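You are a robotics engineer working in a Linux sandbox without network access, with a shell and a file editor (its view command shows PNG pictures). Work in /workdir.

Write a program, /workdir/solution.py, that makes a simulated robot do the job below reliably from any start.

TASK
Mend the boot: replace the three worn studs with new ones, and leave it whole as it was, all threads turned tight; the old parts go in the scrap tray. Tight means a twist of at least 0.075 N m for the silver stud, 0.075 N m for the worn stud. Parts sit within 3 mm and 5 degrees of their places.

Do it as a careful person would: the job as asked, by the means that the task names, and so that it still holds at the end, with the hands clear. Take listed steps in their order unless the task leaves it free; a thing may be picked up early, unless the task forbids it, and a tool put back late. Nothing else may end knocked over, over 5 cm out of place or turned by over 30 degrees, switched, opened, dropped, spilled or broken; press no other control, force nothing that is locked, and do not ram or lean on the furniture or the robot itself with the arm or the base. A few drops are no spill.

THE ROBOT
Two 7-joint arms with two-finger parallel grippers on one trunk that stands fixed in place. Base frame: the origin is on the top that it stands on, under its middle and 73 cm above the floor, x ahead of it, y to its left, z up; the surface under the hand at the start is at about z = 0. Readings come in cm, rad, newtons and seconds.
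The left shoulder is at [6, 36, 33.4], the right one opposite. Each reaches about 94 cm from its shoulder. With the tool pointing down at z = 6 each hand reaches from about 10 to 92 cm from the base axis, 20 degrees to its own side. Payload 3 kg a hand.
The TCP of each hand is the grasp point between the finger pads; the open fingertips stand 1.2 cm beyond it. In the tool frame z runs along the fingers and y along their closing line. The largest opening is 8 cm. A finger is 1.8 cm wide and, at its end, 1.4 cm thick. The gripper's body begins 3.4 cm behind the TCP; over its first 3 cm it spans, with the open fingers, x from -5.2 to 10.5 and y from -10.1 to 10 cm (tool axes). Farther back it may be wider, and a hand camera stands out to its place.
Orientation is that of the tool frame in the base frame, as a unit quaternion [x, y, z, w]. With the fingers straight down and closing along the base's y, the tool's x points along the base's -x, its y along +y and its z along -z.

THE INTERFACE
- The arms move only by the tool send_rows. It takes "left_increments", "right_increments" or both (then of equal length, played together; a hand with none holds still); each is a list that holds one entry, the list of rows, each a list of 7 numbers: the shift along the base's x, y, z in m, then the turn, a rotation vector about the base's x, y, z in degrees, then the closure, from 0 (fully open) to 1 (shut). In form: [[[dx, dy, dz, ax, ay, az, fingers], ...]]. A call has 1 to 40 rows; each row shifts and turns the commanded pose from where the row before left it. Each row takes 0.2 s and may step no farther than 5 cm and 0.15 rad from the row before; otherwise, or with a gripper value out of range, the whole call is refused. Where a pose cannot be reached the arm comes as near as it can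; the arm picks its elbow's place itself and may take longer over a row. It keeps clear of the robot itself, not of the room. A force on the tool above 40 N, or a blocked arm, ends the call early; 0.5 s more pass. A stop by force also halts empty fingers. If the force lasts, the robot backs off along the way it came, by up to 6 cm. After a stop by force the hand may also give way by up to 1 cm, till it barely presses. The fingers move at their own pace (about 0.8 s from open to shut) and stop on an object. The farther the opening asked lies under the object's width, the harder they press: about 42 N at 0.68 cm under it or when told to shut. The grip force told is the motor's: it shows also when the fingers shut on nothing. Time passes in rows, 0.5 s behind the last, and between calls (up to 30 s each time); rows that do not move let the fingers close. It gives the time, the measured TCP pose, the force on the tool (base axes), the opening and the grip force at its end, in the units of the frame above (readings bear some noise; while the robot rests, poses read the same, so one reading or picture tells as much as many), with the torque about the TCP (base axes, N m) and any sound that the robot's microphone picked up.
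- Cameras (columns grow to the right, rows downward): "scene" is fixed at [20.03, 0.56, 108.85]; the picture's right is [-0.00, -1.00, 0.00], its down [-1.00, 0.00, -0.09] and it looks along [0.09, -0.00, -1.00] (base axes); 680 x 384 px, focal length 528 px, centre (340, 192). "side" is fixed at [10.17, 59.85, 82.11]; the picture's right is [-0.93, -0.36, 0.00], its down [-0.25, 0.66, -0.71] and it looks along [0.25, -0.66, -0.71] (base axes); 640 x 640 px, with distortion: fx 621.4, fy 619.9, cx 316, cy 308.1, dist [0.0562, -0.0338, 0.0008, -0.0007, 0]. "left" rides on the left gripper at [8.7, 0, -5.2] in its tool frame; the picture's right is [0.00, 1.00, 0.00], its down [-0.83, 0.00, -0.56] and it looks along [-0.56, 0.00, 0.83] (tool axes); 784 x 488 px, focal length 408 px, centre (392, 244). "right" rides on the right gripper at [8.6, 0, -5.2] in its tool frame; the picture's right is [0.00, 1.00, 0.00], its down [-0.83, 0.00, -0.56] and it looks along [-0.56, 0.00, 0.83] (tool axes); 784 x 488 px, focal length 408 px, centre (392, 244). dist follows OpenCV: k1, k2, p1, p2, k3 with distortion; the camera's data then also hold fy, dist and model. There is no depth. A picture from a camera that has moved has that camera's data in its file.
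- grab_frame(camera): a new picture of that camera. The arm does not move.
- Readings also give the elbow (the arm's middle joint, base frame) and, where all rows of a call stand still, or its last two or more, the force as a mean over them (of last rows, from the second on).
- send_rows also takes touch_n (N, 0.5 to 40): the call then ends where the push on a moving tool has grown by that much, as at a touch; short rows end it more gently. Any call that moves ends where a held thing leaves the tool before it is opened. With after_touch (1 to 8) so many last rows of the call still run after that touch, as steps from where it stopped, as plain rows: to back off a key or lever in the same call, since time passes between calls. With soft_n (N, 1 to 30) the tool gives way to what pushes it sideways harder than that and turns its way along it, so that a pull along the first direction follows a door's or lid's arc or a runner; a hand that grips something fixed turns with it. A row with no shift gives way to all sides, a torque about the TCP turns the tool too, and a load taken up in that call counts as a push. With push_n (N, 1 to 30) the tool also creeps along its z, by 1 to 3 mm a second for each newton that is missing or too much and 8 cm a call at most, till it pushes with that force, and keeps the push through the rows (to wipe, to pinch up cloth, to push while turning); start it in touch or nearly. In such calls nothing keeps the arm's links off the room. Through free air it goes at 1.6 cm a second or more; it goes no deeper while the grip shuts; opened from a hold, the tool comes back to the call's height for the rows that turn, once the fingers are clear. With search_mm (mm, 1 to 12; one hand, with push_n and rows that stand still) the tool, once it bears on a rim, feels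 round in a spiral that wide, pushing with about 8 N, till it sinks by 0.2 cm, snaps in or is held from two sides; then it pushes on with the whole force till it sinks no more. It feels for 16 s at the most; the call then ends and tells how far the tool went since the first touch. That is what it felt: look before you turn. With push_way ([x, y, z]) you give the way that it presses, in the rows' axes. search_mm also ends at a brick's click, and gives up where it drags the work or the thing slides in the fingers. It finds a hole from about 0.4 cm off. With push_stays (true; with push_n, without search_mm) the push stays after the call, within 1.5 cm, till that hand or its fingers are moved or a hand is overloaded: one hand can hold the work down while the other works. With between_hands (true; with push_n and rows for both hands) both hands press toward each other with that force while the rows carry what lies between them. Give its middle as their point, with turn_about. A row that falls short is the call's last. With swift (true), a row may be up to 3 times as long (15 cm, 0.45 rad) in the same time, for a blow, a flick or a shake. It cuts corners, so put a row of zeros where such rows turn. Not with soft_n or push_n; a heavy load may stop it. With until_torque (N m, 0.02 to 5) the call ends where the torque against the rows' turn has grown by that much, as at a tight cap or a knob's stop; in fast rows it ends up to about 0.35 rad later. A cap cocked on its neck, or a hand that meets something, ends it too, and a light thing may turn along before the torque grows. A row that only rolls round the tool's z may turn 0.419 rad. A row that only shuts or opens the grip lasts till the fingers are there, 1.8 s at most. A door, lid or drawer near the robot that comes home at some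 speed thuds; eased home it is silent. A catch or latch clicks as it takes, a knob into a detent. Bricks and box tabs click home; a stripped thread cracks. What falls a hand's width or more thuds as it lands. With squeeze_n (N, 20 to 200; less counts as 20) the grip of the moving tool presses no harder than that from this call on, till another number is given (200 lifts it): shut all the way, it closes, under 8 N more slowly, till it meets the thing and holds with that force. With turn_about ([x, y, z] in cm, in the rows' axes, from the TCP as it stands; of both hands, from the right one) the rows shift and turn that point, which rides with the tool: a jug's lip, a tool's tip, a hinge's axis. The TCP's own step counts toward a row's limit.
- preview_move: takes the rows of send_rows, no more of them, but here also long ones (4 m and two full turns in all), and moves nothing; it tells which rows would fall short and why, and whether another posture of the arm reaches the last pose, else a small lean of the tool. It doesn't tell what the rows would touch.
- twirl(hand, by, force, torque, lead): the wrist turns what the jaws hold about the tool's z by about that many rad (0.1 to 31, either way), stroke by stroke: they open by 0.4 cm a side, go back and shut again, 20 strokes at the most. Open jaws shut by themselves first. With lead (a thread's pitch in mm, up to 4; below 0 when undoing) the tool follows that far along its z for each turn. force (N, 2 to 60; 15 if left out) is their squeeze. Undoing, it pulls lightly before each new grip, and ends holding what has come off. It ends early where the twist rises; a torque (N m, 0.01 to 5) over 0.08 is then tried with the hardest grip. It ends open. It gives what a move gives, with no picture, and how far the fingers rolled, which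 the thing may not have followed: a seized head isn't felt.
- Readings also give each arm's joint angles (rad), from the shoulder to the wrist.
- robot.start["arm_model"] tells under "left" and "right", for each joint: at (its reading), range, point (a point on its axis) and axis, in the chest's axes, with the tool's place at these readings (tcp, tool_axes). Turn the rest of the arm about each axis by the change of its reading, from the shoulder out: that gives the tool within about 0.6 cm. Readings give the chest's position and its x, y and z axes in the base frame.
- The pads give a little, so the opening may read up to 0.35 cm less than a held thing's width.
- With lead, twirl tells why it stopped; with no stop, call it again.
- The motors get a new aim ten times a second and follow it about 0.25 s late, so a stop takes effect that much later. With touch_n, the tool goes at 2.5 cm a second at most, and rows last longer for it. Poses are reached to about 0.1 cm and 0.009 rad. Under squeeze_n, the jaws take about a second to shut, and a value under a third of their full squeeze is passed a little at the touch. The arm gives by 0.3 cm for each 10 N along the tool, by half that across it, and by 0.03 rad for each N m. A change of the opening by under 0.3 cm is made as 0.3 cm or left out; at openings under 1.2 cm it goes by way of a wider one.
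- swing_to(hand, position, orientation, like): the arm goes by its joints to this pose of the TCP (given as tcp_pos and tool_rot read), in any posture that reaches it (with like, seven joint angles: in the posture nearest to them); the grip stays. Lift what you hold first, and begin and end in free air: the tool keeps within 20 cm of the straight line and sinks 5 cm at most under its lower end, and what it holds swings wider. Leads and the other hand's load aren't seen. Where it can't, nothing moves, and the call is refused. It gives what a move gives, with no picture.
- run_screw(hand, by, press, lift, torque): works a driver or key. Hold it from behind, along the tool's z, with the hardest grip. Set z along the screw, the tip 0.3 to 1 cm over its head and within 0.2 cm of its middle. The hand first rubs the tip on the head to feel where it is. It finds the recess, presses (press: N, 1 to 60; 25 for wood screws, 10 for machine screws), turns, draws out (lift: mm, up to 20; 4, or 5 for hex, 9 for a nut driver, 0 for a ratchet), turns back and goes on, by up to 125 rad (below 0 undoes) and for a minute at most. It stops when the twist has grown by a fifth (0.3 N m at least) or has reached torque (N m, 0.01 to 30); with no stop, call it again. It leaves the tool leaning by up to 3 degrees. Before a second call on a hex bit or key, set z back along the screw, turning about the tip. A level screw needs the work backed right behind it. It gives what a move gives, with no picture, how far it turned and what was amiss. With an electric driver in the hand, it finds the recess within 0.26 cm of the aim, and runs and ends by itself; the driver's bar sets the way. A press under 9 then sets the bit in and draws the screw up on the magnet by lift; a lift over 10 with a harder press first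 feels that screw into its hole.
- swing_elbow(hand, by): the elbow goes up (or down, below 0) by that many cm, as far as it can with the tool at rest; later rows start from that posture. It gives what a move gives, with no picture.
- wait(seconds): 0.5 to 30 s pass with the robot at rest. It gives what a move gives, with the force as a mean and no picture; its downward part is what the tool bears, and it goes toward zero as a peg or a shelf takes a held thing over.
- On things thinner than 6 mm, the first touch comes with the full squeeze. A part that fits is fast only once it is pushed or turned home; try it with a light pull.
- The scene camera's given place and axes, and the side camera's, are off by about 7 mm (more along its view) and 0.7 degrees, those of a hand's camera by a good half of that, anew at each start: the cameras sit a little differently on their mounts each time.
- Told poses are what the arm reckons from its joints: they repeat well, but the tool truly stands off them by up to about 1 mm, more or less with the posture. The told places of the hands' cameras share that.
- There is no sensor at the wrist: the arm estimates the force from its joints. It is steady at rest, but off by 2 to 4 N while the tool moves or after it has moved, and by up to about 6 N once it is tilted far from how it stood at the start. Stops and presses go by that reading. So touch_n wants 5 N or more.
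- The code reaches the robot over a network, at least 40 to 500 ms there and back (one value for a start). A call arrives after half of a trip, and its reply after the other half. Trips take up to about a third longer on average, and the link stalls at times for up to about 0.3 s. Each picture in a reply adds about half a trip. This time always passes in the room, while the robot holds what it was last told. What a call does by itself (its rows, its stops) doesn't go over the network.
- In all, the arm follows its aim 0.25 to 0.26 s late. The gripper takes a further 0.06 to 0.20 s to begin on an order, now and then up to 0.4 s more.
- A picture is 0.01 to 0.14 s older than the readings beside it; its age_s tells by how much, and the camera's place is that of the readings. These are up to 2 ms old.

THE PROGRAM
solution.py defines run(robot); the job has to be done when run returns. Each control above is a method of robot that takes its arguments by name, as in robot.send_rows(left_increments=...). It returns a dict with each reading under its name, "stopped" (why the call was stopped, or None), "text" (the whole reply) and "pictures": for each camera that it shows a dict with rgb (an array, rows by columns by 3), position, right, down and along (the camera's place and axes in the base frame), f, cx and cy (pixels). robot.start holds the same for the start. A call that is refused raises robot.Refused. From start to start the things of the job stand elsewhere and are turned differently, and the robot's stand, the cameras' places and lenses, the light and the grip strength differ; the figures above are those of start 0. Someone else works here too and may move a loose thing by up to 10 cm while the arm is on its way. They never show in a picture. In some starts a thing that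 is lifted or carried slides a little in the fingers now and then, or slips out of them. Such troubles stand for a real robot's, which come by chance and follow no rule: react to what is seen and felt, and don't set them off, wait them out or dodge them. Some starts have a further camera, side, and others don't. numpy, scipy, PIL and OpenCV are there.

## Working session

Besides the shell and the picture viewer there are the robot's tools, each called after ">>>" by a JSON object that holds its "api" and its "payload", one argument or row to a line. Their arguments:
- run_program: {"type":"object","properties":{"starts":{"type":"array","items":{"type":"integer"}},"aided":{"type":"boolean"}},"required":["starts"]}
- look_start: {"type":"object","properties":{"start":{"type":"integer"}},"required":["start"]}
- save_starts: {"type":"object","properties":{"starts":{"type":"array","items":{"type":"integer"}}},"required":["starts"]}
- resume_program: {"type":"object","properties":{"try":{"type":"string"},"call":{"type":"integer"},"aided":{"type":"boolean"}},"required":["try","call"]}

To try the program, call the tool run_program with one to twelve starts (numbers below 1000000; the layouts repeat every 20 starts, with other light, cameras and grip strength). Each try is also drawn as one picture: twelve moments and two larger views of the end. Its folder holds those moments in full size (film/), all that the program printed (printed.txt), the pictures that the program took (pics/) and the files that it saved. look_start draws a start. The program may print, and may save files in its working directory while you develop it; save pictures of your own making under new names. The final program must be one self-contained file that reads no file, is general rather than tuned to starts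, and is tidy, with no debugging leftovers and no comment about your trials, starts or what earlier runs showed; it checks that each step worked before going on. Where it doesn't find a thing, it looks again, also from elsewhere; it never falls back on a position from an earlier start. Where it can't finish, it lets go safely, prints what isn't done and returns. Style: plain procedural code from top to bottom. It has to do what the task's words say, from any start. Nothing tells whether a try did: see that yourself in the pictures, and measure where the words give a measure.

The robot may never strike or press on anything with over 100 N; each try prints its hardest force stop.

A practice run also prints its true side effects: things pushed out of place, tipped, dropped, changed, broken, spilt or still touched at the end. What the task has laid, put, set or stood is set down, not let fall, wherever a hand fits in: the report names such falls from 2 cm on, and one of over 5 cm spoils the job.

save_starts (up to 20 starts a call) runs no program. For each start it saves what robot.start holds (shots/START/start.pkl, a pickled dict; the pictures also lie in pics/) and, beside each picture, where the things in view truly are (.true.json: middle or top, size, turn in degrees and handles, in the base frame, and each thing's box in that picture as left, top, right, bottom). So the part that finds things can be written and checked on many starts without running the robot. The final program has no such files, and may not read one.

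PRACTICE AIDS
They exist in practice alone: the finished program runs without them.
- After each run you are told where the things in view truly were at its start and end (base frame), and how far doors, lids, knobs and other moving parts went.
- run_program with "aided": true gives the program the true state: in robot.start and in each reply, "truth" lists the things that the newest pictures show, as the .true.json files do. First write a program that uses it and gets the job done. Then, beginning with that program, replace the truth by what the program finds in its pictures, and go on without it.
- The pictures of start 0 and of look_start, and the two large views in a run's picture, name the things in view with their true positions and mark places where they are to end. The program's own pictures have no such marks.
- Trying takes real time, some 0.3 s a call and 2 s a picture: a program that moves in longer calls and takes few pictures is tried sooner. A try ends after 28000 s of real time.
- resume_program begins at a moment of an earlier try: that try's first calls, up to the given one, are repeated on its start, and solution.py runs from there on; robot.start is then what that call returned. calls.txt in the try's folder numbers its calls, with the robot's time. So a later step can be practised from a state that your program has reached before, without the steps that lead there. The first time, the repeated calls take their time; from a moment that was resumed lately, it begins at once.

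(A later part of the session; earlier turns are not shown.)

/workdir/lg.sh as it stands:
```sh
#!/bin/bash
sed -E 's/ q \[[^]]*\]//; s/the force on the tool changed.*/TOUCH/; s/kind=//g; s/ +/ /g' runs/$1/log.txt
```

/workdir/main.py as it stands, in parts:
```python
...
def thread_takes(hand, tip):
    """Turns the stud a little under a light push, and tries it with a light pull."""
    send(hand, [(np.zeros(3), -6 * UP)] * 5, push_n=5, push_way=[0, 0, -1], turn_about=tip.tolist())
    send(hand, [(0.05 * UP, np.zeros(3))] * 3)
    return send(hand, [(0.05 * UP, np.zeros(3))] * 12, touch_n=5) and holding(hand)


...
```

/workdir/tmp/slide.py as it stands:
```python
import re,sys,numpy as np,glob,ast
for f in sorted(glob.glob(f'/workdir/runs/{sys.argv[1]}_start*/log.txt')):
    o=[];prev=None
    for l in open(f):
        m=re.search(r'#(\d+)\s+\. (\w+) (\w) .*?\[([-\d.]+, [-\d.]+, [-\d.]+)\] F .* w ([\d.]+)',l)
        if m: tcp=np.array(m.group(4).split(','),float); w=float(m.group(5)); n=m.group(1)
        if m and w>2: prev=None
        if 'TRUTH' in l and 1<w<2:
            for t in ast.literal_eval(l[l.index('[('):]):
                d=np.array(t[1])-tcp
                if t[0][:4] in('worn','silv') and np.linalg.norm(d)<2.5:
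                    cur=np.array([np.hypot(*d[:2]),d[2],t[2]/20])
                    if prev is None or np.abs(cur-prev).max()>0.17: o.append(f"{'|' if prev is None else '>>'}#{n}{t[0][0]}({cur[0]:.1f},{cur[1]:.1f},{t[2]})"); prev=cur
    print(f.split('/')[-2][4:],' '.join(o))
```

>>> {"api": "run_program", "payload": {
  "starts": [22,23,26,28,29,32,33,34,35,37,38,39],
  "aided": true
}}

```text
start 22: the program ran to its end; ended at 1313 s after 346 calls; force stops 0; side effects: stud boot is still touched; picture: runs/012_start22/film.png
truly, at the start (base frame, cm): silver stud middle [32.4, 9.3, 17.3], turned -90.0 degrees; silver stud middle [27.0, -24.0, 3.0], turned -90.0 degrees; silver stud middle [33.0, -24.0, 3.0], turned -90.0 degrees; silver stud middle [37.5, -3.3, 17.3], turned -90.0 degrees; silver stud middle [32.3, -9.1, 17.3], turned -90.0 degrees; silver stud middle [39.0, -24.0, 3.0], turned -90.0 degrees; worn stud middle [36.7, 9.3, 17.0], turned -90.0 degrees; worn stud middle [31.6, -3.3, 17.0], turned -90.0 degrees; worn stud middle [37.4, -9.1, 17.0], turned -90.0 degrees; scrap tray top [32.0, 24.5, 1.6], turned -90.0 degrees; mounted football boot middle [34.5, -0.4, 9.0], turned -90.0 degrees; football boot leaflet middle [63.3, 6.2, 13.3], turned -89.0 degrees
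truly, at the end (base frame, cm): silver stud middle [32.3, 9.3, 17.3], turned -90.0 degrees; silver stud middle [36.6, 9.3, 17.3], turned -174.0 degrees; silver stud middle [32.6, -23.2, 3.2], turned -125.0 degrees; silver stud middle [37.5, -3.3, 17.3], turned -90.0 degrees; silver stud middle [32.3, -9.1, 17.3], turned -90.0 degrees; silver stud middle [39.0, -24.0, 3.0], turned -90.0 degrees; worn stud middle [32.8, 25.0, 2.5], turned -75.0 degrees; worn stud middle [29.5, 23.3, 2.5], turned -150.0 degrees; worn stud middle [34.7, 23.4, 2.5], turned -15.0 degrees; scrap tray top [32.0, 24.5, 1.6], turned -90.0 degrees; mounted football boot middle [34.5, -0.4, 9.0], turned -90.0 degrees; red work board middle [35.0, -0.5, 1.2], turned -90.0 degrees; football boot leaflet middle [63.3, 6.2, 13.3], turned -89.0 degrees
Not done: not all sockets have a new stud
end 1312.5 cpu 51

start 23: the program ran to its end; ended at 1610 s after 345 calls; force stops 0; side effects: none; picture: runs/012_start23/film.png
truly, at the start (base frame, cm): silver stud middle [32.4, 4.3, 17.3], turned -90.0 degrees; silver stud middle [27.0, -29.0, 3.0], turned -90.0 degrees; silver stud middle [33.0, -29.0, 3.0], turned -90.0 degrees; silver stud middle [37.5, -8.3, 17.3], turned -90.0 degrees; silver stud middle [32.3, -14.1, 17.3], turned -90.0 degrees; silver stud middle [39.0, -29.0, 3.0], turned -90.0 degrees; worn stud middle [36.7, 4.3, 17.0], turned -90.0 degrees; worn stud middle [31.6, -8.3, 17.0], turned -90.0 degrees; worn stud middle [37.4, -14.1, 17.0], turned -90.0 degrees; scrap tray top [32.0, 19.5, 1.6], turned -90.0 degrees; mounted football boot middle [34.5, -5.4, 9.0], turned -90.0 degrees; football boot leaflet middle [62.3, -7.0, 13.3], turned -89.0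 degrees; scrap tray middle [32.0, 19.5, 2.5], turned -90.0 degrees
truly, at the end (base frame, cm): silver stud middle [32.3, 4.3, 17.3], turned -90.0 degrees; silver stud middle [36.6, 4.3, 17.3], turned -168.0 degrees; silver stud middle [31.5, -8.3, 17.3], turned 118.0 degrees; silver stud middle [37.4, -8.3, 17.3], turned -90.0 degrees; silver stud middle [32.1, -14.1, 17.3], turned -90.0 degrees; silver stud middle [37.2, -14.1, 17.3], turned 177.0 degrees; worn stud middle [32.4, 20.0, 2.5], turned -75.0 degrees; worn stud middle [29.6, 18.5, 2.5], turned -150.0 degrees; worn stud middle [35.3, 18.1, 2.4], turned -4.0 degrees; scrap tray top [32.0, 19.5, 1.6], turned -90.0 degrees
end 1609.4 cpu 43

start 26: the program ran to its end; ended at 1544 s after 374 calls; force stops 0; side effects: none; picture: runs/012_start26/film.png
truly, at the start (base frame, cm): silver stud middle [32.4, 4.3, 17.3], turned -90.0 degrees; silver stud middle [27.0, -29.0, 3.0], turned -90.0 degrees; silver stud middle [33.0, -29.0, 3.0], turned -90.0 degrees; silver stud middle [37.5, -8.3, 17.3], turned -90.0 degrees; silver stud middle [32.3, -14.1, 17.3], turned -90.0 degrees; silver stud middle [39.0, -29.0, 3.0], turned -90.0 degrees; worn stud middle [36.7, 4.3, 17.0], turned -90.0 degrees; worn stud middle [31.6, -8.3, 17.0], turned -90.0 degrees; worn stud middle [37.4, -14.1, 17.0], turned -90.0 degrees; scrap tray top [32.0, 19.5, 1.6], turned -90.0 degrees; football boot leaflet middle [62.9, -4.2, 13.3], turned -87.0 degrees; mounted football boot middle [34.5, -5.4, 9.0], turned -90.0 degrees; scrap tray middle [32.0, 19.5, 2.5], turned -90.0 degrees; red work board middle [35.0, -5.5, 1.2], turned -90.0 degrees
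truly, at the end (base frame, cm): silver stud middle [32.3, 4.3, 17.3], turned -90.0 degrees; silver stud middle [36.6, 4.3, 17.3], turned -167.0 degrees; silver stud middle [31.6, -8.3, 17.3], turned 103.0 degrees; silver stud middle [37.5, -8.3, 17.3], turned -90.0 degrees; silver stud middle [32.2, -14.1, 17.3], turned -90.0 degrees; silver stud middle [37.3, -14.1, 17.3], turned 177.0 degrees; worn stud middle [32.2, 19.9, 2.5], turned -74.0 degrees; worn stud middle [29.5, 18.5, 2.5], turned -150.0 degrees; worn stud middle [34.8, 18.4, 2.5], turned -15.0 degrees; scrap tray top [32.0, 19.5, 1.6], turned -90.0 degrees
end 1544.4 cpu 48

start 28: the program ran to its end; ended at 1558 s after 355 calls; force stops 0; side effects: none; picture: runs/012_start28/film.png
truly, at the start (base frame, cm): silver stud middle [32.4, 4.3, 17.3], turned -90.0 degrees; silver stud middle [27.0, -29.0, 3.0], turned -90.0 degrees; silver stud middle [33.0, -29.0, 3.0], turned -90.0 degrees; silver stud middle [37.5, -8.3, 17.3], turned -90.0 degrees; silver stud middle [32.3, -14.1, 17.3], turned -90.0 degrees; silver stud middle [39.0, -29.0, 3.0], turned -90.0 degrees; worn stud middle [36.7, 4.3, 17.0], turned -90.0 degrees; worn stud middle [31.6, -8.3, 17.0], turned -90.0 degrees; worn stud middle [37.4, -14.1, 17.0], turned -90.0 degrees; scrap tray top [32.0, 19.5, 1.6], turned -90.0 degrees; football boot leaflet middle [63.7, -9.5, 13.3], turned -89.0 degrees; mounted football boot middle [34.5, -5.4, 9.0], turned -90.0 degrees
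truly, at the end (base frame, cm): silver stud middle [32.3, 4.3, 17.3], turned -90.0 degrees; silver stud middle [36.6, 4.3, 17.3], turned -168.0 degrees; silver stud middle [31.5, -8.3, 17.3], turned 116.0 degrees; silver stud middle [37.4, -8.3, 17.3], turned -89.0 degrees; silver stud middle [32.2, -14.1, 17.3], turned -90.0 degrees; silver stud middle [37.3, -14.1, 17.3], turned 178.0 degrees; worn stud middle [32.8, 20.0, 2.5], turned -75.0 degrees; worn stud middle [29.6, 18.3, 2.5], turned -150.0 degrees; worn stud middle [34.8, 18.5, 2.5], turned -15.0 degrees; scrap tray top [32.0, 19.5, 1.6], turned -90.0 degrees
end 1557.5 cpu 45

start 29: the program ran to its end; ended at 1609 s after 348 calls; force stops 0; side effects: none; picture: runs/012_start29/film.png
truly, at the start (base frame, cm): silver stud middle [32.3, 4.3, 17.3], turned -90.0 degrees; silver stud middle [27.0, -29.0, 3.0], turned -90.0 degrees; silver stud middle [33.0, -29.0, 3.0], turned -90.0 degrees; silver stud middle [37.5, -8.3, 17.3], turned -90.0 degrees; silver stud middle [32.3, -14.1, 17.3], turned -90.0 degrees; silver stud middle [39.0, -29.0, 3.0], turned -90.0 degrees; worn stud middle [36.6, 4.3, 17.0], turned -90.0 degrees; worn stud middle [31.6, -8.3, 17.0], turned -90.0 degrees; worn stud middle [37.4, -14.1, 17.0], turned -90.0 degrees; scrap tray top [32.0, 19.5, 1.6], turned -90.0 degrees; football boot leaflet middle [62.8, -2.2, 13.3], turned -88.0 degrees; mounted football boot middle [34.5, -5.4, 9.0], turned -90.0 degrees
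truly, at the end (base frame, cm): silver stud middle [32.3, 4.3, 17.3], turned -90.0 degrees; silver stud middle [36.6, 4.3, 17.3], turned -169.0 degrees; silver stud middle [31.5, -8.3, 17.3], turned 117.0 degrees; silver stud middle [37.4, -8.3, 17.3], turned -90.0 degrees; silver stud middle [32.1, -14.1, 17.3], turned -90.0 degrees; silver stud middle [37.2, -14.1, 17.3], turned 177.0 degrees; worn stud middle [32.2, 20.0, 2.5], turned -76.0 degrees; worn stud middle [30.0, 17.8, 2.5], turned -150.0 degrees; worn stud middle [34.6, 18.4, 2.5], turned -15.0 degrees; scrap tray top [32.0, 19.5, 1.6], turned -90.0 degrees
end 1608.7 cpu 47

start 32: the program ran to its end; ended at 1619 s after 353 calls; force stops 0; side effects: none; picture: runs/012_start32/film.png
truly, at the start (base frame, cm): silver stud middle [32.4, 14.3, 17.3], turned -90.0 degrees; silver stud middle [27.0, -19.0, 3.0], turned -90.0 degrees; silver stud middle [33.0, -19.0, 3.0], turned -90.0 degrees; silver stud middle [37.5, 1.7, 17.3], turned -90.0 degrees; silver stud middle [32.3, -4.1, 17.3], turned -90.0 degrees; silver stud middle [39.0, -19.0, 3.0], turned -90.0 degrees; worn stud middle [36.7, 14.3, 17.0], turned -90.0 degrees; worn stud middle [31.6, 1.7, 17.0], turned -90.0 degrees; worn stud middle [37.4, -4.1, 17.0], turned -90.0 degrees; scrap tray top [32.0, 29.5, 1.6], turned -90.0 degrees; mounted football boot middle [34.5, 4.6, 9.0], turned -90.0 degrees; football boot leaflet middle [62.7, 12.9, 13.3], turned -91.0 degrees
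truly, at the end (base frame, cm): silver stud middle [32.2, 14.4, 17.3], turned -89.0 degrees; silver stud middle [36.5, 14.4, 17.3], turned -167.0 degrees; silver stud middle [31.5, 1.8, 17.3], turned 102.0 degrees; silver stud middle [37.4, 1.8, 17.3], turned -90.0 degrees; silver stud middle [32.2, -4.0, 17.3], turned -90.0 degrees; silver stud middle [37.3, -4.0, 17.3], turned -168.0 degrees; worn stud middle [32.8, 29.9, 2.5], turned -75.0 degrees; worn stud middle [29.6, 28.2, 2.5], turned -150.0 degrees; worn stud middle [34.8, 28.4, 2.5], turned -75.0 degrees; scrap tray top [32.0, 29.5, 1.6], turned -90.0 degrees
end 1619.1 cpu 44

start 33: the program ran to its end; ended at 1676 s after 354 calls; force stops 0; side effects: none; picture: runs/012_start33/film.png
truly, at the start (base frame, cm): silver stud middle [32.4, 4.3, 17.3], turned -90.0 degrees; silver stud middle [27.0, -29.0, 3.0], turned -90.0 degrees; silver stud middle [33.0, -29.0, 3.0], turned -90.0 degrees; silver stud middle [37.5, -8.3, 17.3], turned -90.0 degrees; silver stud middle [32.3, -14.1, 17.3], turned -90.0 degrees; silver stud middle [39.0, -29.0, 3.0], turned -90.0 degrees; worn stud middle [36.7, 4.3, 17.0], turned -90.0 degrees; worn stud middle [31.6, -8.3, 17.0], turned -90.0 degrees; worn stud middle [37.4, -14.1, 17.0], turned -90.0 degrees; scrap tray top [32.0, 19.5, 1.6], turned -90.0 degrees; football boot leaflet middle [62.7, -5.2, 13.3], turned -88.0 degrees; mounted football boot middle [34.5, -5.4, 9.0], turned -90.0 degrees
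truly, at the end (base frame, cm): silver stud middle [32.3, 4.3, 17.3], turned -90.0 degrees; silver stud middle [36.6, 4.3, 17.3], turned -168.0 degrees; silver stud middle [31.5, -8.3, 17.3], turned 117.0 degrees; silver stud middle [37.4, -8.3, 17.3], turned -90.0 degrees; silver stud middle [32.2, -14.1, 17.3], turned -90.0 degrees; silver stud middle [37.3, -14.1, 17.3], turned 177.0 degrees; worn stud middle [32.3, 20.0, 2.5], turned -150.0 degrees; worn stud middle [30.3, 18.0, 2.5], turned -150.0 degrees; worn stud middle [34.7, 22.0, 2.5], turned -90.0 degrees; scrap tray top [32.0, 19.5, 1.6], turned -90.0 degrees
end 1675.3 cpu 44

start 34: the program ran to its end; ended at 1496 s after 348 calls; force stops 0; side effects: none; picture: runs/012_start34/film.png
truly, at the start (base frame, cm): silver stud middle [32.4, 4.3, 17.3], turned -90.0 degrees; silver stud middle [27.0, -29.0, 3.0], turned -90.0 degrees; silver stud middle [33.0, -29.0, 3.0], turned -90.0 degrees; silver stud middle [37.5, -8.3, 17.3], turned -90.0 degrees; silver stud middle [32.3, -14.1, 17.3], turned -90.0 degrees; silver stud middle [39.0, -29.0, 3.0], turned -90.0 degrees; worn stud middle [36.7, 4.3, 17.0], turned -90.0 degrees; worn stud middle [31.6, -8.3, 17.0], turned -90.0 degrees; worn stud middle [37.4, -14.1, 17.0], turned -90.0 degrees; scrap tray top [32.0, 19.5, 1.6], turned -90.0 degrees; football boot leaflet middle [62.7, -3.5, 13.3], turned -91.0 degrees; mounted football boot middle [34.5, -5.4, 9.0], turned -90.0 degrees
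truly, at the end (base frame, cm): silver stud middle [32.3, 4.3, 17.3], turned -90.0 degrees; silver stud middle [36.6, 4.3, 17.3], turned -170.0 degrees; silver stud middle [31.5, -8.3, 17.3], turned 117.0 degrees; silver stud middle [37.4, -8.3, 17.3], turned -90.0 degrees; silver stud middle [32.1, -14.1, 17.3], turned -90.0 degrees; silver stud middle [37.2, -14.1, 17.3], turned 176.0 degrees; worn stud middle [32.3, 20.1, 2.5], turned -150.0 degrees; worn stud middle [30.3, 18.0, 2.5], turned -150.0 degrees; worn stud middle [34.8, 22.1, 2.5], turned -90.0 degrees; scrap tray top [32.0, 19.5, 1.6], turned -90.0 degrees
end 1495.6 cpu 44

start 35: the program ran to its end; ended at 1476 s after 356 calls; force stops 0; side effects: none; picture: runs/012_start35/film.png
truly, at the start (base frame, cm): silver stud middle [32.4, 4.3, 17.3], turned -90.0 degrees; silver stud middle [27.0, -29.0, 3.0], turned -90.0 degrees; silver stud middle [33.0, -29.0, 3.0], turned -90.0 degrees; silver stud middle [37.5, -8.3, 17.3], turned -90.0 degrees; silver stud middle [32.3, -14.1, 17.3], turned -90.0 degrees; silver stud middle [39.0, -29.0, 3.0], turned -90.0 degrees; worn stud middle [36.7, 4.3, 17.0], turned -90.0 degrees; worn stud middle [31.6, -8.3, 17.0], turned -90.0 degrees; worn stud middle [37.4, -14.1, 17.0], turned -90.0 degrees; scrap tray top [32.0, 19.5, 1.6], turned -90.0 degrees; football boot leaflet middle [63.6, -4.2, 13.3], turned -90.0 degrees; mounted football boot middle [34.5, -5.4, 9.0], turned -90.0 degrees
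truly, at the end (base frame, cm): silver stud middle [32.3, 4.3, 17.3], turned -90.0 degrees; silver stud middle [36.6, 4.3, 17.3], turned -168.0 degrees; silver stud middle [31.5, -8.3, 17.3], turned 116.0 degrees; silver stud middle [37.4, -8.3, 17.3], turned -90.0 degrees; silver stud middle [32.2, -14.1, 17.3], turned -90.0 degrees; silver stud middle [37.3, -14.1, 17.3], turned 163.0 degrees; worn stud middle [32.4, 20.1, 2.5], turned -75.0 degrees; worn stud middle [29.6, 18.3, 2.5], turned -149.0 degrees; worn stud middle [34.2, 22.3, 2.4], turned -89.0 degrees; scrap tray top [32.0, 19.5, 1.6], turned -90.0 degrees
end 1476.2 cpu 42

start 37: the program ran to its end; ended at 1520 s after 351 calls; force stops 0; side effects: none; picture: runs/012_start37/film.png
truly, at the start (base frame, cm): silver stud middle [32.4, 4.3, 17.3], turned -90.0 degrees; silver stud middle [27.0, -29.0, 3.0], turned -90.0 degrees; silver stud middle [33.0, -29.0, 3.0], turned -90.0 degrees; silver stud middle [37.5, -8.3, 17.3], turned -90.0 degrees; silver stud middle [32.3, -14.1, 17.3], turned -90.0 degrees; silver stud middle [39.0, -29.0, 3.0], turned -90.0 degrees; worn stud middle [36.7, 4.3, 17.0], turned -90.0 degrees; worn stud middle [31.6, -8.3, 17.0], turned -90.0 degrees; worn stud middle [37.4, -14.1, 17.0], turned -90.0 degrees; scrap tray top [32.0, 19.5, 1.6], turned -90.0 degrees; football boot leaflet middle [64.0, -7.6, 13.3], turned -90.0 degrees; mounted football boot middle [34.5, -5.4, 9.0], turned -90.0 degrees
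truly, at the end (base frame, cm): silver stud middle [32.3, 4.3, 17.3], turned -90.0 degrees; silver stud middle [36.6, 4.3, 17.3], turned -167.0 degrees; silver stud middle [31.5, -8.3, 17.3], turned 116.0 degrees; silver stud middle [37.4, -8.3, 17.3], turned -90.0 degrees; silver stud middle [32.2, -14.1, 17.3], turned -90.0 degrees; silver stud middle [37.3, -14.1, 17.3], turned 178.0 degrees; worn stud middle [31.7, 19.9, 2.5], turned -75.0 degrees; worn stud middle [30.1, 17.8, 2.5], turned -150.0 degrees; worn stud middle [34.3, 18.5, 2.5], turned -15.0 degrees; scrap tray top [32.0, 19.5, 1.6], turned -90.0 degrees
end 1520.3 cpu 45

start 38: the program ran to its end; ended at 1552 s after 351 calls; force stops 0; side effects: none; picture: runs/012_start38/film.png
truly, at the start (base frame, cm): silver stud middle [32.3, 9.3, 17.3], turned -90.0 degrees; silver stud middle [27.0, -24.0, 3.0], turned -90.0 degrees; silver stud middle [33.0, -24.0, 3.0], turned -90.0 degrees; silver stud middle [37.5, -3.3, 17.3], turned -90.0 degrees; silver stud middle [32.3, -9.1, 17.3], turned -90.0 degrees; silver stud middle [39.0, -24.0, 3.0], turned -90.0 degrees; worn stud middle [36.6, 9.3, 17.0], turned -90.0 degrees; worn stud middle [31.6, -3.3, 17.0], turned -90.0 degrees; worn stud middle [37.4, -9.1, 17.0], turned -90.0 degrees; scrap tray top [32.0, 24.5, 1.6], turned -90.0 degrees; football boot leaflet middle [62.7, -1.4, 13.3], turned -92.0 degrees; mounted football boot middle [34.5, -0.4, 9.0], turned -90.0 degrees
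truly, at the end (base frame, cm): silver stud middle [32.3, 9.3, 17.3], turned -90.0 degrees; silver stud middle [36.6, 9.3, 17.3], turned -168.0 degrees; silver stud middle [31.6, -3.3, 17.3], turned 117.0 degrees; silver stud middle [37.5, -3.3, 17.3], turned -90.0 degrees; silver stud middle [32.3, -9.1, 17.3], turned -90.0 degrees; silver stud middle [37.4, -9.1, 17.3], turned 177.0 degrees; worn stud middle [31.4, 24.8, 2.5], turned -75.0 degrees; worn stud middle [33.6, 26.9, 2.5], turned -150.0 degrees; worn stud middle [35.0, 23.9, 2.5], turned -15.0 degrees; scrap tray top [32.0, 24.5, 1.6], turned -90.0 degrees
end 1552.1 cpu 44

start 39: the program ran to its end; ended at 1532 s after 352 calls; force stops 0; side effects: none; picture: runs/012_start39/film.png
truly, at the start (base frame, cm): silver stud middle [32.4, 4.3, 17.3], turned -90.0 degrees; silver stud middle [27.0, -29.0, 3.0], turned -90.0 degrees; silver stud middle [33.0, -29.0, 3.0], turned -90.0 degrees; silver stud middle [37.5, -8.3, 17.3], turned -90.0 degrees; silver stud middle [32.3, -14.1, 17.3], turned -90.0 degrees; silver stud middle [39.0, -29.0, 3.0], turned -90.0 degrees; worn stud middle [36.7, 4.3, 17.0], turned -90.0 degrees; worn stud middle [31.6, -8.3, 17.0], turned -90.0 degrees; worn stud middle [37.4, -14.1, 17.0], turned -90.0 degrees; scrap tray top [32.0, 19.5, 1.6], turned -90.0 degrees; football boot leaflet middle [62.7, -11.3, 13.3], turned -88.0 degrees; mounted football boot middle [34.5, -5.4, 9.0], turned -90.0 degrees
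truly, at the end (base frame, cm): silver stud middle [32.3, 4.3, 17.3], turned -90.0 degrees; silver stud middle [36.6, 4.3, 17.3], turned -167.0 degrees; silver stud middle [31.5, -8.3, 17.3], turned -63.0 degrees; silver stud middle [37.4, -8.3, 17.3], turned -90.0 degrees; silver stud middle [32.2, -14.1, 17.3], turned -90.0 degrees; silver stud middle [37.3, -14.1, 17.3], turned 178.0 degrees; worn stud middle [32.3, 20.0, 2.5], turned -150.0 degrees; worn stud middle [30.3, 17.9, 2.5], turned -150.0 degrees; worn stud middle [34.9, 21.9, 2.5], turned -90.0 degrees; scrap tray top [32.0, 19.5, 1.6], turned -90.0 degrees
end 1532.3 cpu 45
```

```bash
cd /workdir; ./lg.sh 012_start22 | awk '{n=substr($2,2)+0; if (n>=200) print}' | grep -v roomy_pose | cut -c1-210 | head -130
```

```text
 980.7 #200 . send_ l 1 [[touch_n 10]] [32.89, -24.03, 4.49] F [0.3, 1.3, -0.6] w 2.78 
 983.6 #201 . send_ l 15 [[touch_n 6]] [32.88, -24.07, 3.68] F [-0.9, 1.4, -0.7] w 2.78 stopped in row 11 (left hand): TOUCH
 983.6 #201 = straddle [left [ 32.96 -24.08 2.45] -60.12] -> True
 984.4 #202 . send_ l 1 [33.03, -24.13, 3.85] F [-0.9, 0.9, -1.6] w 2.78 
 985.8 #203 . send_ l 2 [33.01, -24.13, 3.84] F [-0.9, 0.8, -1.6] w 1.45 
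 987.6 #204 . send_ l 6 [[touch_n 12]] [33.02, -24.15, 5.06] F [-1.0, 1.2, -1.9] w 1.45 
 985.8 #204 TRUTH [('silver', [33.0, -24.0, 4.2], 0, -90.0)]
 987.6 #204 << take_from_rack -> {at=[0. 0. 1.4] pitch=0}
 987.6 #204 >> start_thread [left {socket at=[31.47 -3.35 16.72] turn=2.80 score=0.74} {at=[0. 0. 1.4] pitch=0}]
 989.7 #205 . send_ l 7 [32.97, -24.07, 24.19] F [-0.7, 0.5, -0.6] w 0.0 stopped in row 7 (left hand): the held thing left the tool; the commanded pose is now the ['heard: thud']
 987.6 #205 TRUTH [('silver', [32.4, -23.5, 3.2], 90, -85.0)]
 990.5 #206 . send_ l 1 [33.06, -24.13, 24.22] F [-0.7, 0.5, -0.5] w 0.0 
 992.7 #207 . send_ l 7 [31.43, -3.32, 24.22] F [1.5, 1.2, -1.0] w 0.0 
 990.5 #207 TRUTH [('scrap ', [32.0, 24.5, 2.5], 0, -90.0)]
 992.7 #207 << start_thread -> None
 996.5 #208 . send_ l 16 [34.48, -0.93, 40.07] F [-1.9, 1.7, -0.9] w 0.0 
 996.5 #209 PIC left
 996.5 #209 = survey_boot [left] -> [{new at=[32.27 -9.23 16.72] turn=54.00 score=0.60} {new at=[32.18 9.34 16.72] turn=-1.32 score=0.65} {new at=[37.45 -3.33 16.72] turn=0.74 score=0.64} {new at=[36.48 9.35 16
 996.5 #209 >> take_from_rack [left]
 999.7 #210 . send_ l 2 [34.48, -0.94, 40.06] F [-1.9, 1.8, -0.9] w 2.81 
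 1004.3 #211 . send_ l 20 [35.25, -21.86, 24.26] F [-0.2, 0.4, -0.7] w 2.81 
 1004.3 #212 PIC left
 1004.3 #212 = rack_in [] -> {area=65.88 at=[ 33.09 -23.85 2.4 ]}
 1004.3 #212 = studs_in_rack [{area=65.88 at=[ 33.09 -23.85 2.4 ]}] -> [{new at=[ 32.05 -23.47 2.4 ] turn=5.92 score=0.54} {new at=[ 39.05 -23.95 2.4 ] turn=56.02 score=0.62}]
 1007.8 #213 . send_ l 12 [31.99, -23.36, 24.34] F [-0.2, 1.6, -0.1] w 2.81 
 1008.7 #214 . send_ l 1 [32.08, -23.41, 24.19] F [-0.4, 1.0, 0.5] w 2.81 
 1010.1 #215 . swing l [[by 20]] [32.09, -23.43, 24.17] F [-1.0, 0.4, 0.2] w 2.81 ['left hand out of reach, approached as far as the arm can: row 1']
 1017.3 #216 . send_ l 6 [[touch_n 10]] [31.98, -23.48, 7.62] F [0.0, 1.8, -0.7] w 2.81 
 1017.3 #217 PIC left
 1017.3 #217 = look_closely [left new [ 32.05 -23.47 2.4 ] -54.08] -> {new at=[ 32.47 -23.45 2.4 ] turn=2.79 score=0.45}
 1017.3 #217 = crossing [[{new at=[ 32.05 -23.47 2.4 ] turn=5.92 score=0.54} {new at=[ 32.47 -23.45 2.4 ] turn=2.79 score=0.45}]] -> [[ 32.23 -23.27 2.83] 0.08]
 1018.8 #218 . send_ l 1 [32.35, -23.19, 7.12] F [0.1, 1.7, -0.3] w 2.81 
 1020.3 #219 . send_ l 1 [[touch_n 10]] [32.16, -23.12, 4.77] F [-0.3, 0.3, 1.0] w 2.81 
 1024.1 #220 . send_ l 15 [[touch_n 6]] [32.2, -23.24, 3.68] F [-0.2, 1.1, 0.0] w 2.81 stopped in row 15 (left hand): TOUCH
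 1024.1 #220 = straddle [left [ 32.25 -23.18 2.83] -57.21] -> True
 1024.9 #221 . send_ l 1 [32.38, -23.37, 3.8] F [0.3, 0.7, -0.9] w 2.81 
 1026.3 #222 . send_ l 2 [32.42, -23.38, 3.83] F [0.2, 0.2, -1.2] w 2.0 
 1024.9 #222 TRUTH [('silver', [32.7, -23.6, 3.4], 107, -110.0)]
 1027.5 #223 . send_ l 2 [32.42, -23.38, 3.83] F [0.2, 0.3, -1.3] w 2.78 
 1026.3 #223 TRUTH [('silver', [32.9, -23.5, 3.2], 94, -104.0)]
 1029.5 #224 . send_ l 7 [32.46, -23.33, 24.24] F [0.2, 0.3, -1.1] w 2.78 
 1029.5 #224 << take_from_rack -> None
 1032.0 #225 . send_ l 9 [34.38, -1.07, 39.99] F [-0.3, 1.6, -0.7] w 2.78 
 1032.0 #226 PIC left
 1032.0 #226 = survey_boot [left] -> [{new at=[32.19 9.33 16.72] turn=-2.95 score=0.67} {new at=[32.21 -9.21 16.72] turn=-0.32 score=0.61} {new at=[37.5 -3.24 16.72] turn=5.24 score=0.63} {new at=[36.5 9.34 16.
 1032.0 #226 >> take_from_rack [left]
 1034.7 #227 . send_ l 2 [34.41, -1.08, 39.97] F [-0.5, 0.2, -0.4] w 2.78 
 1039.3 #228 . send_ l 20 [35.22, -21.65, 24.15] F [0.5, 0.2, 1.4] w 2.78 
 1039.3 #229 PIC left
 1039.3 #229 = rack_in [] -> {area=66.19 at=[ 33.08 -23.87 2.4 ]}
 1039.3 #229 = studs_in_rack [{area=66.19 at=[ 33.08 -23.87 2.4 ]}] -> [{new at=[ 32.42 -23.02 2.4 ] turn=2.26 score=0.49} {new at=[ 39.06 -23.99 2.4 ] turn=-2.64 score=0.64}]
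 1043.1 #230 . send_ l 12 [32.5, -22.97, 24.29] F [0.1, 2.7, 1.2] w 2.78 
 1044.0 #231 . swing l [[by 20]] [32.51, -22.96, 24.27] F [0.1, 2.7, 1.2] w 2.78 ['left hand out of reach, approached as far as the arm can: row 1']
 1051.2 #232 . send_ l 6 [[touch_n 10]] [32.36, -23.03, 7.72] F [-0.2, 1.1, -1.3] w 2.78 
 1051.2 #233 PIC left
 1051.2 #233 = look_closely [left new [ 32.42 -23.02 2.4 ] -57.74] -> None
 1051.2 #233 << take_from_rack -> None
 1053.6 #234 . send_ l 6 [32.34, -22.98, 24.19] F [-0.7, 0.1, -0.1] w 2.78 
 1056.0 #235 . send_ l 9 [34.34, -1.11, 40.02] F [-1.4, 1.8, -1.6] w 2.78 
 1056.0 #236 PIC left
 1056.0 #236 = survey_boot [left] -> [{new at=[32.17 9.48 16.72] turn=12.00 score=0.67} {new at=[36.53 9.38 16.72] turn=33.11 score=0.64} {new at=[32.22 -9.16 16.72] turn=-0.11 score=0.63} {new at=[37.5 -3.25 1
 1056.0 #236 >> take_from_rack [left]
 1058.8 #237 . send_ l 2 [34.37, -1.1, 40.03] F [-1.2, 2.1, -0.6] w 2.78 
 1063.4 #238 . send_ l 20 [35.26, -21.7, 24.28] F [0.0, 0.9, -0.7] w 2.78 
 1063.4 #239 PIC left
 1063.4 #239 = rack_in [] -> {area=66.31 at=[ 33.04 -23.86 2.4 ]}
 1063.4 #239 = studs_in_rack [{area=66.31 at=[ 33.04 -23.86 2.4 ]}] -> [{new at=[ 32.78 -23.31 2.4 ] turn=41.95 score=0.53} {new at=[ 39.03 -23.99 2.4 ] turn=-0.41 score=0.64}]
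 1064.6 #240 . send_ l 1 [32.76, -23.23, 24.15] F [-0.5, 0.5, -0.8] w 2.78 
 1065.5 #241 . swing l [[by 20]] [32.74, -23.28, 24.2] F [-0.6, 0.8, -1.1] w 2.78 ['left hand out of reach, approached as far as the arm can: row 1']
 1072.8 #242 . send_ l 6 [[touch_n 10]] [32.77, -23.31, 7.69] F [-0.8, 1.4, -0.3] w 2.78 
 1072.8 #243 PIC left
 1072.8 #243 = look_closely [left new [ 32.78 -23.31 2.4 ] -138.05] -> None
 1072.8 #243 << take_from_rack -> None
 1075.0 #244 . send_ l 6 [32.81, -23.38, 24.15] F [-0.1, 0.6, -0.5] w 2.78 
 1079.6 #245 . send_ l 20 [34.43, -0.99, 40.02] F [1.4, 1.5, -1.1] w 2.78 
 1079.6 #246 PIC left
 1079.6 #246 = survey_boot [left] -> [{new at=[32.13 9.46 16.72] turn=13.86 score=0.68} {new at=[32.19 -9.19 16.72] turn=2.96 score=0.62} {new at=[36.46 9.36 16.72] turn=37.30 score=0.67} {new at=[37.44 -3.22 1
 1079.6 #246 >> take_from_rack [left]
 1082.1 #247 . send_ l 2 [34.42, -0.97, 40.02] F [1.4, 0.5, -1.4] w 2.78 
 1086.7 #248 . send_ l 20 [35.22, -21.77, 24.23] F [0.3, 0.7, -0.9] w 2.78 
 1086.7 #249 PIC left
 1086.7 #249 = rack_in [] -> {area=66.18 at=[ 33.08 -23.85 2.4 ]}
 1086.7 #249 = studs_in_rack [{area=66.18 at=[ 33.08 -23.85 2.4 ]}] -> [{new at=[ 32.58 -23.21 2.4 ] turn=47.09 score=0.53} {new at=[ 39.05 -24.01 2.4 ] turn=-0.06 score=0.62}]
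 1087.9 #250 . send_ l 1 [32.6, -23.15, 24.21] F [0.1, 1.0, -0.3] w 2.78 
 1088.9 #251 . swing l [[by 20]] [32.59, -23.15, 24.22] F [0.2, 0.9, -0.2] w 2.78 ['left hand out of reach, approached as far as the arm can: row 1']
 1096.1 #252 . send_ l 6 [[touch_n 10]] [32.56, -23.24, 7.7] F [0.0, 0.0, 0.6] w 2.78 
 1096.1 #253 PIC left
 1096.1 #253 = look_closely [left new [ 32.58 -23.21 2.4 ] -132.91] -> {new at=[ 32.42 -22.99 2.4 ] turn=54.13 score=0.44}
 1096.1 #253 = crossing [[{new at=[ 32.58 -23.21 2.4 ] turn=47.09 score=0.53} {new at=[ 32.42 -22.99 2.4 ] turn=54.13 score=0.44}]] -> [[ 32.4 -23.19 2.18] 0.13]
 1097.3 #254 . send_ l 1 [32.32, -23.08, 6.41] F [-0.4, 1.4, -0.2] w 2.78 
 1098.8 #255 . send_ l 1 [[touch_n 10]] [32.47, -23.26, 4.55] F [0.9, 0.6, 8.2] w 2.81 
 1097.3 #255 TRUTH [('silver', [33.0, -23.5, 3.3], 78, -106.0)]
 1099.7 #256 . send_ l 1 [[touch_n 10]] [32.44, -23.28, 4.5] F [3.6, -0.7, 13.9] w 2.84 
 1100.5 #257 . send_ l 1 [[touch_n 10]] [32.38, -23.28, 4.48] F [4.5, -3.7, 18.0] w 2.87 
 1100.5 #257 = straddle [left [ 32.3 -23.11 2.18] -125.87] -> False
 1100.5 #257 << take_from_rack -> None
 1102.5 #258 . send_ l 7 [31.98, -22.82, 23.11] F [-0.1, -0.2, -1.3] w 2.78 
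 1100.5 #258 TRUTH [('silver', [32.6, -23.2, 3.2], 101, -125.0)]
 1103.5 #259 . send_ l 1 [32.34, -23.27, 24.16] F [-1.2, 0.8, -0.6] w 2.78 
 1107.9 #260 . send_ l 19 [34.46, -1.04, 39.95] F [0.3, 2.9, -1.0] w 2.78 
 1107.9 #261 PIC left
 1107.9 #261 = survey_boot [left] -> [{new at=[32.18 9.33 16.72] turn=-2.64 score=0.66} {new at=[32.19 -9.19 16.72] turn=0.06 score=0.62} {new at=[37.43 -3.33 16.72] turn=59.83 score=0.63} {new at=[36.5 9.35 16
 1107.9 #261 >> take_from_rack [left]
 1110.3 #262 . send_ l 2 [34.47, -1.07, 39.96] F [0.4, 2.5, -0.8] w 2.78 
 1114.9 #263 . send_ l 20 [35.23, -21.71, 24.2] F [-0.7, 0.9, -1.6] w 2.78 
 1114.9 #264 PIC left
 1114.9 #264 = rack_in [] -> {area=65.91 at=[ 33.05 -23.86 2.4 ]}
 1114.9 #264 = studs_in_rack [{area=65.91 at=[ 33.05 -23.86 2.4 ]}] -> [{new at=[ 32.32 -22.76 2.4 ] turn=50.32 score=0.54} {new at=[ 39.02 -23.96 2.4 ] turn=-2.43 score=0.62}]
 1117.9 #265 . send_ l 10 [32.37, -22.79, 24.15] F [0.1, 2.8, -0.5] w 2.78 
 1118.8 #266 . swing l [[by 20]] [32.39, -22.78, 24.14] F [0.1, 2.8, -0.4] w 2.78 ['left hand out of reach, approached as far as the arm can: row 1']
 1126.1 #267 . send_ l 6 [[touch_n 10]] [32.3, -22.73, 7.67] F [0.9, 0.8, 0.3] w 2.78 
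 1126.1 #268 PIC left
 1126.1 #268 = look_closely [left new [ 32.32 -22.76 2.4 ] -69.68] -> {new at=[ 32.71 -23.21 2.4 ] turn=21.91 score=0.45}
 1128.4 #269 . send_ l 6 [32.26, -22.78, 24.36] F [-1.1, 1.4, -0.5] w 2.78 
 1129.2 #270 . send_ l 1 [32.29, -22.72, 24.13] F [-1.2, 0.3, 0.2] w 2.78 
 1130.9 #271 . send_ l 5 [32.76, -23.18, 24.27] F [-0.6, 1.0, -0.2] w 2.78 
 1131.8 #272 . swing l [[by 20]] [32.74, -23.18, 24.26] F [-0.6, 1.0, -0.2] w 2.78 ['left hand out of reach, approached as far as the arm can: row 1']
 1137.8 #273 . send_ l 6 [[touch_n 10]] [32.74, -23.29, 11.79] F [-2.2, 0.7, 0.5] w 2.78 stopped in row 5 (left hand): TOUCH
 1137.8 #273 = look_closely [left new [ 32.71 -23.21 2.4 ] -98.09] -> None
 1137.8 #273 << take_from_rack -> None
 1139.4 #274 . send_ l 5 [32.69, -23.24, 24.25] F [0.7, -0.9, -0.4] w 2.78 
 1143.1 #275 . send_ l 15 [34.34, -1.08, 39.95] F [-0.5, -0.3, -0.6] w 2.78 
 1143.1 #276 PIC left
 1143.1 #276 = survey_boot [left] -> [{new at=[32.18 9.33 16.72] turn=56.36 score=0.69} {new at=[32.2 -9.19 16.72] turn=0.13 score=0.61} {new at=[37.48 -3.27 16.72] turn=3.47 score=0.60} {new at=[36.5 9.36 16.7
 1143.1 #276 >> take_from_rack [left]
 1145.8 #277 . send_ l 2 [34.36, -1.1, 39.96] F [-0.3, 0.0, -0.7] w 2.78 
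 1150.4 #278 . send_ l 20 [35.11, -21.7, 24.23] F [0.6, 0.0, 1.1] w 2.78 
 1150.4 #279 PIC left
 1150.4 #279 = rack_in [] -> {area=66.38 at=[ 33.05 -23.85 2.4 ]}
 1150.4 #279 = studs_in_rack [{area=66.38 at=[ 33.05 -23.85 2.4 ]}] -> [{new at=[ 32.35 -22.75 2.4 ] turn=49.73 score=0.56} {new at=[ 39.05 -23.94 2.4 ] turn=56.52 score=0.60}]
```

```bash
cd /workdir && ./lg.sh 012_start22 | tail -22 | cut -c1-200; python3 tmp/slide.py 012 | cut -c1-250; grep -l "held thing left" runs/012*/log.txt; grep -c "thread_takes.*False" runs/012*/log.txt | tr '\n' ' '; grep -h -B1 -A1 "held thing left" runs/012_start22/log.txt | cut -c1-400
```

```text
 1284.8 #335 PIC left
 1284.8 #335 = survey_boot [left] -> [{new at=[32.17 9.33 16.72] turn=56.21 score=0.67} {new at=[32.18 -9.19 16.72] turn=2.24 score=0.61} {new at=[36.47 9.35 16.72] turn=37.63 score=0.67} {new at=[37.
 1284.8 #335 >> take_from_rack [left]
 1287.4 #336 . send_ l 2 [34.48, -1.09, 39.97] F [-0.4, 0.4, -1.4] w 2.78 
 1287.4 #336 = roomy_pose [left [ 33.05 -23.85 2.4 ]] -> [-135.00 0]
 1292.1 #337 . send_ l 20 [35.12, -21.65, 24.2] F [1.1, 0.4, -0.7] w 2.78 
 1292.1 #338 PIC left
 1292.1 #338 = rack_in [] -> {area=66.23 at=[ 33.04 -23.89 2.4 ]}
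 1292.1 #338 = studs_in_rack [{area=66.23 at=[ 33.04 -23.89 2.4 ]}] -> [{new at=[ 32.33 -22.79 2.4 ] turn=48.40 score=0.55} {new at=[ 39.03 -23.97 2.4 ] turn=-0.75 score=0.63}]
 1292.1 #338 = roomy_pose [left [ 32.33 -22.79 2.4 ] [ 48.4 108.4 168.4 228.4 288.4 348.4]] -> [-131.60 0]
 1293.4 #339 . send_ l 1 [32.33, -22.76, 24.18] F [-0.2, 0.9, -0.7] w 2.78 
 1294.3 #340 . swing l [[by 20]] [32.3, -22.78, 24.18] F [-0.3, 0.4, -0.7] w 2.78 ['left hand out of reach, approached as far as the arm can: row 1']
 1301.5 #341 . send_ l 6 [[touch_n 10]] [32.39, -22.76, 7.7] F [-0.3, 1.1, -0.6] w 2.78 
 1301.5 #342 PIC left
 1301.5 #342 = look_closely [left new [ 32.33 -22.79 2.4 ] -131.60] -> {new at=[ 32.48 -23.08 2.4 ] turn=21.45 score=0.42}
 1301.5 #342 = roomy_pose [left [ 32.48 -23.08 2.4 ] [ 21.45 81.45 141.45 201.45 261.45 321.45]] -> [-98.55 0]
 1303.9 #343 . send_ l 6 [32.33, -22.81, 24.25] F [-1.2, 0.8, 0.4] w 2.78 
 1305.5 #344 . send_ l 5 [32.5, -23.11, 24.17] F [-0.1, 0.3, 1.4] w 2.78 
 1306.4 #345 . swing l [[by 20]] [32.49, -23.1, 24.18] F [-0.6, 0.8, 0.5] w 2.78 ['left hand out of reach, approached as far as the arm can: row 1']
 1312.5 #346 . send_ l 6 [[touch_n 10]] [32.5, -23.06, 11.75] F [-0.7, 0.2, 1.2] w 2.78 stopped in row 5 (left hand): TOUCH
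 1312.5 #346 = look_closely [left new [ 32.48 -23.08 2.4 ] -98.55] -> None
 1312.5 #346 << take_from_rack -> None
start22 |#40w(0.0,-1.0,1) |#67w(0.0,-0.9,1) |#93w(0.0,-1.2,1) |#147s(0.1,-0.7,0) |#204s(0.2,-0.9,0)
start23 |#40w(0.2,-1.0,1) |#66w(0.1,-1.0,1) |#92w(0.1,-1.1,2) |#146s(0.1,-0.8,0) |#203s(0.1,-0.7,1) |#259s(0.1,-0.7,0)
start26 |#42w(0.1,-1.2,0) |#69w(0.0,-0.8,0) |#95w(0.0,-1.1,0) |#150s(0.0,-0.7,1) |#169s(0.1,-0.7,2) |#227s(0.1,-0.7,1) |#287s(0.0,-0.8,0)
start28 |#40w(0.0,-1.2,1) |#69w(0.0,-0.8,0) |#95w(0.1,-1.0,1) |#150s(0.1,-0.7,0) |#207s(0.1,-0.7,1) |#265s(0.1,-0.7,0)
start29 |#40w(0.1,-1.1,1) |#67w(0.1,-0.8,0) |#93w(0.1,-0.9,1) |#147s(0.0,-0.7,0) |#204s(0.1,-0.7,0) |#261s(0.0,-0.7,0)
start32 |#41w(0.1,-1.0,1) |#69w(0.1,-0.9,0) |#96w(0.1,-0.8,0) |#150s(0.0,-0.7,4) >>#158s(0.2,-0.9,0) |#210s(0.1,-0.7,1) |#268s(0.0,-0.7,1)
start33 |#42w(0.0,-0.9,1) |#69w(0.1,-1.0,0) |#95w(0.0,-0.9,1) |#152s(0.1,-0.8,0) |#209s(0.1,-0.7,1) |#268s(0.0,-0.9,1)
start34 |#41w(0.1,-0.9,1) |#67w(0.1,-1.2,0) |#93w(0.1,-1.0,0) |#148s(0.1,-0.9,0) |#204s(0.1,-0.7,0) |#260s(0.1,-0.8,0)
start35 |#41w(0.1,-0.9,1) |#69w(0.1,-1.2,1) |#96w(0.0,-1.1,0) |#150s(0.1,-0.7,1) |#209s(0.0,-0.7,0) |#266s(0.0,-0.7,0)
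start37 |#40w(0.0,-1.0,1) |#66w(0.0,-1.0,0) |#92w(0.1,-0.9,1) |#150s(0.1,-0.7,0) |#206s(0.1,-0.7,2) |#264s(0.1,-0.6,1)
start38 |#41w(0.1,-1.1,1) |#68w(0.1,-0.9,0) |#94w(0.0,-1.0,1) |#150s(0.1,-0.7,0) |#208s(0.1,-0.7,1) |#264s(0.0,-0.8,0)
start39 |#40w(0.0,-0.9,1) |#68w(0.1,-0.9,1) |#95w(0.0,-0.9,1) |#150s(0.1,-0.7,3) |#209s(0.0,-0.6,2) |#265s(0.0,-0.7,0)
runs/012_start22/log.txt
runs/012_start26/log.txt
runs/012_start22/log.txt:0 runs/012_start23/log.txt:0 runs/012_start26/log.txt:0 runs/012_start28/log.txt:0 runs/012_start29/log.txt:0 runs/012_start32/log.txt:0 runs/012_start33/log.txt:0 runs/012_start34/log.txt:0 runs/012_start35/log.txt:0 runs/012_start37/log.txt:0 runs/012_start38/log.txt:0 runs/012_start39/log.txt:0   987.6 #204   = roomy_pose [left [31.47 -3.35 18.72]] -> [-105.00 0]
  989.7 #205    . send_ l 7  [32.97, -24.07, 24.19] F [-0.7, 0.5, -0.6] w 0.0 q [ 0.8  0.5  0.4  1.7 -0.2  1.   0.2]  stopped in row 7 (left hand): the held thing left the tool; the commanded pose is now the  ['heard: thud']
  987.6 #205       TRUTH [('silver', [32.4, -23.5, 3.2], 90, -85.0)]
```

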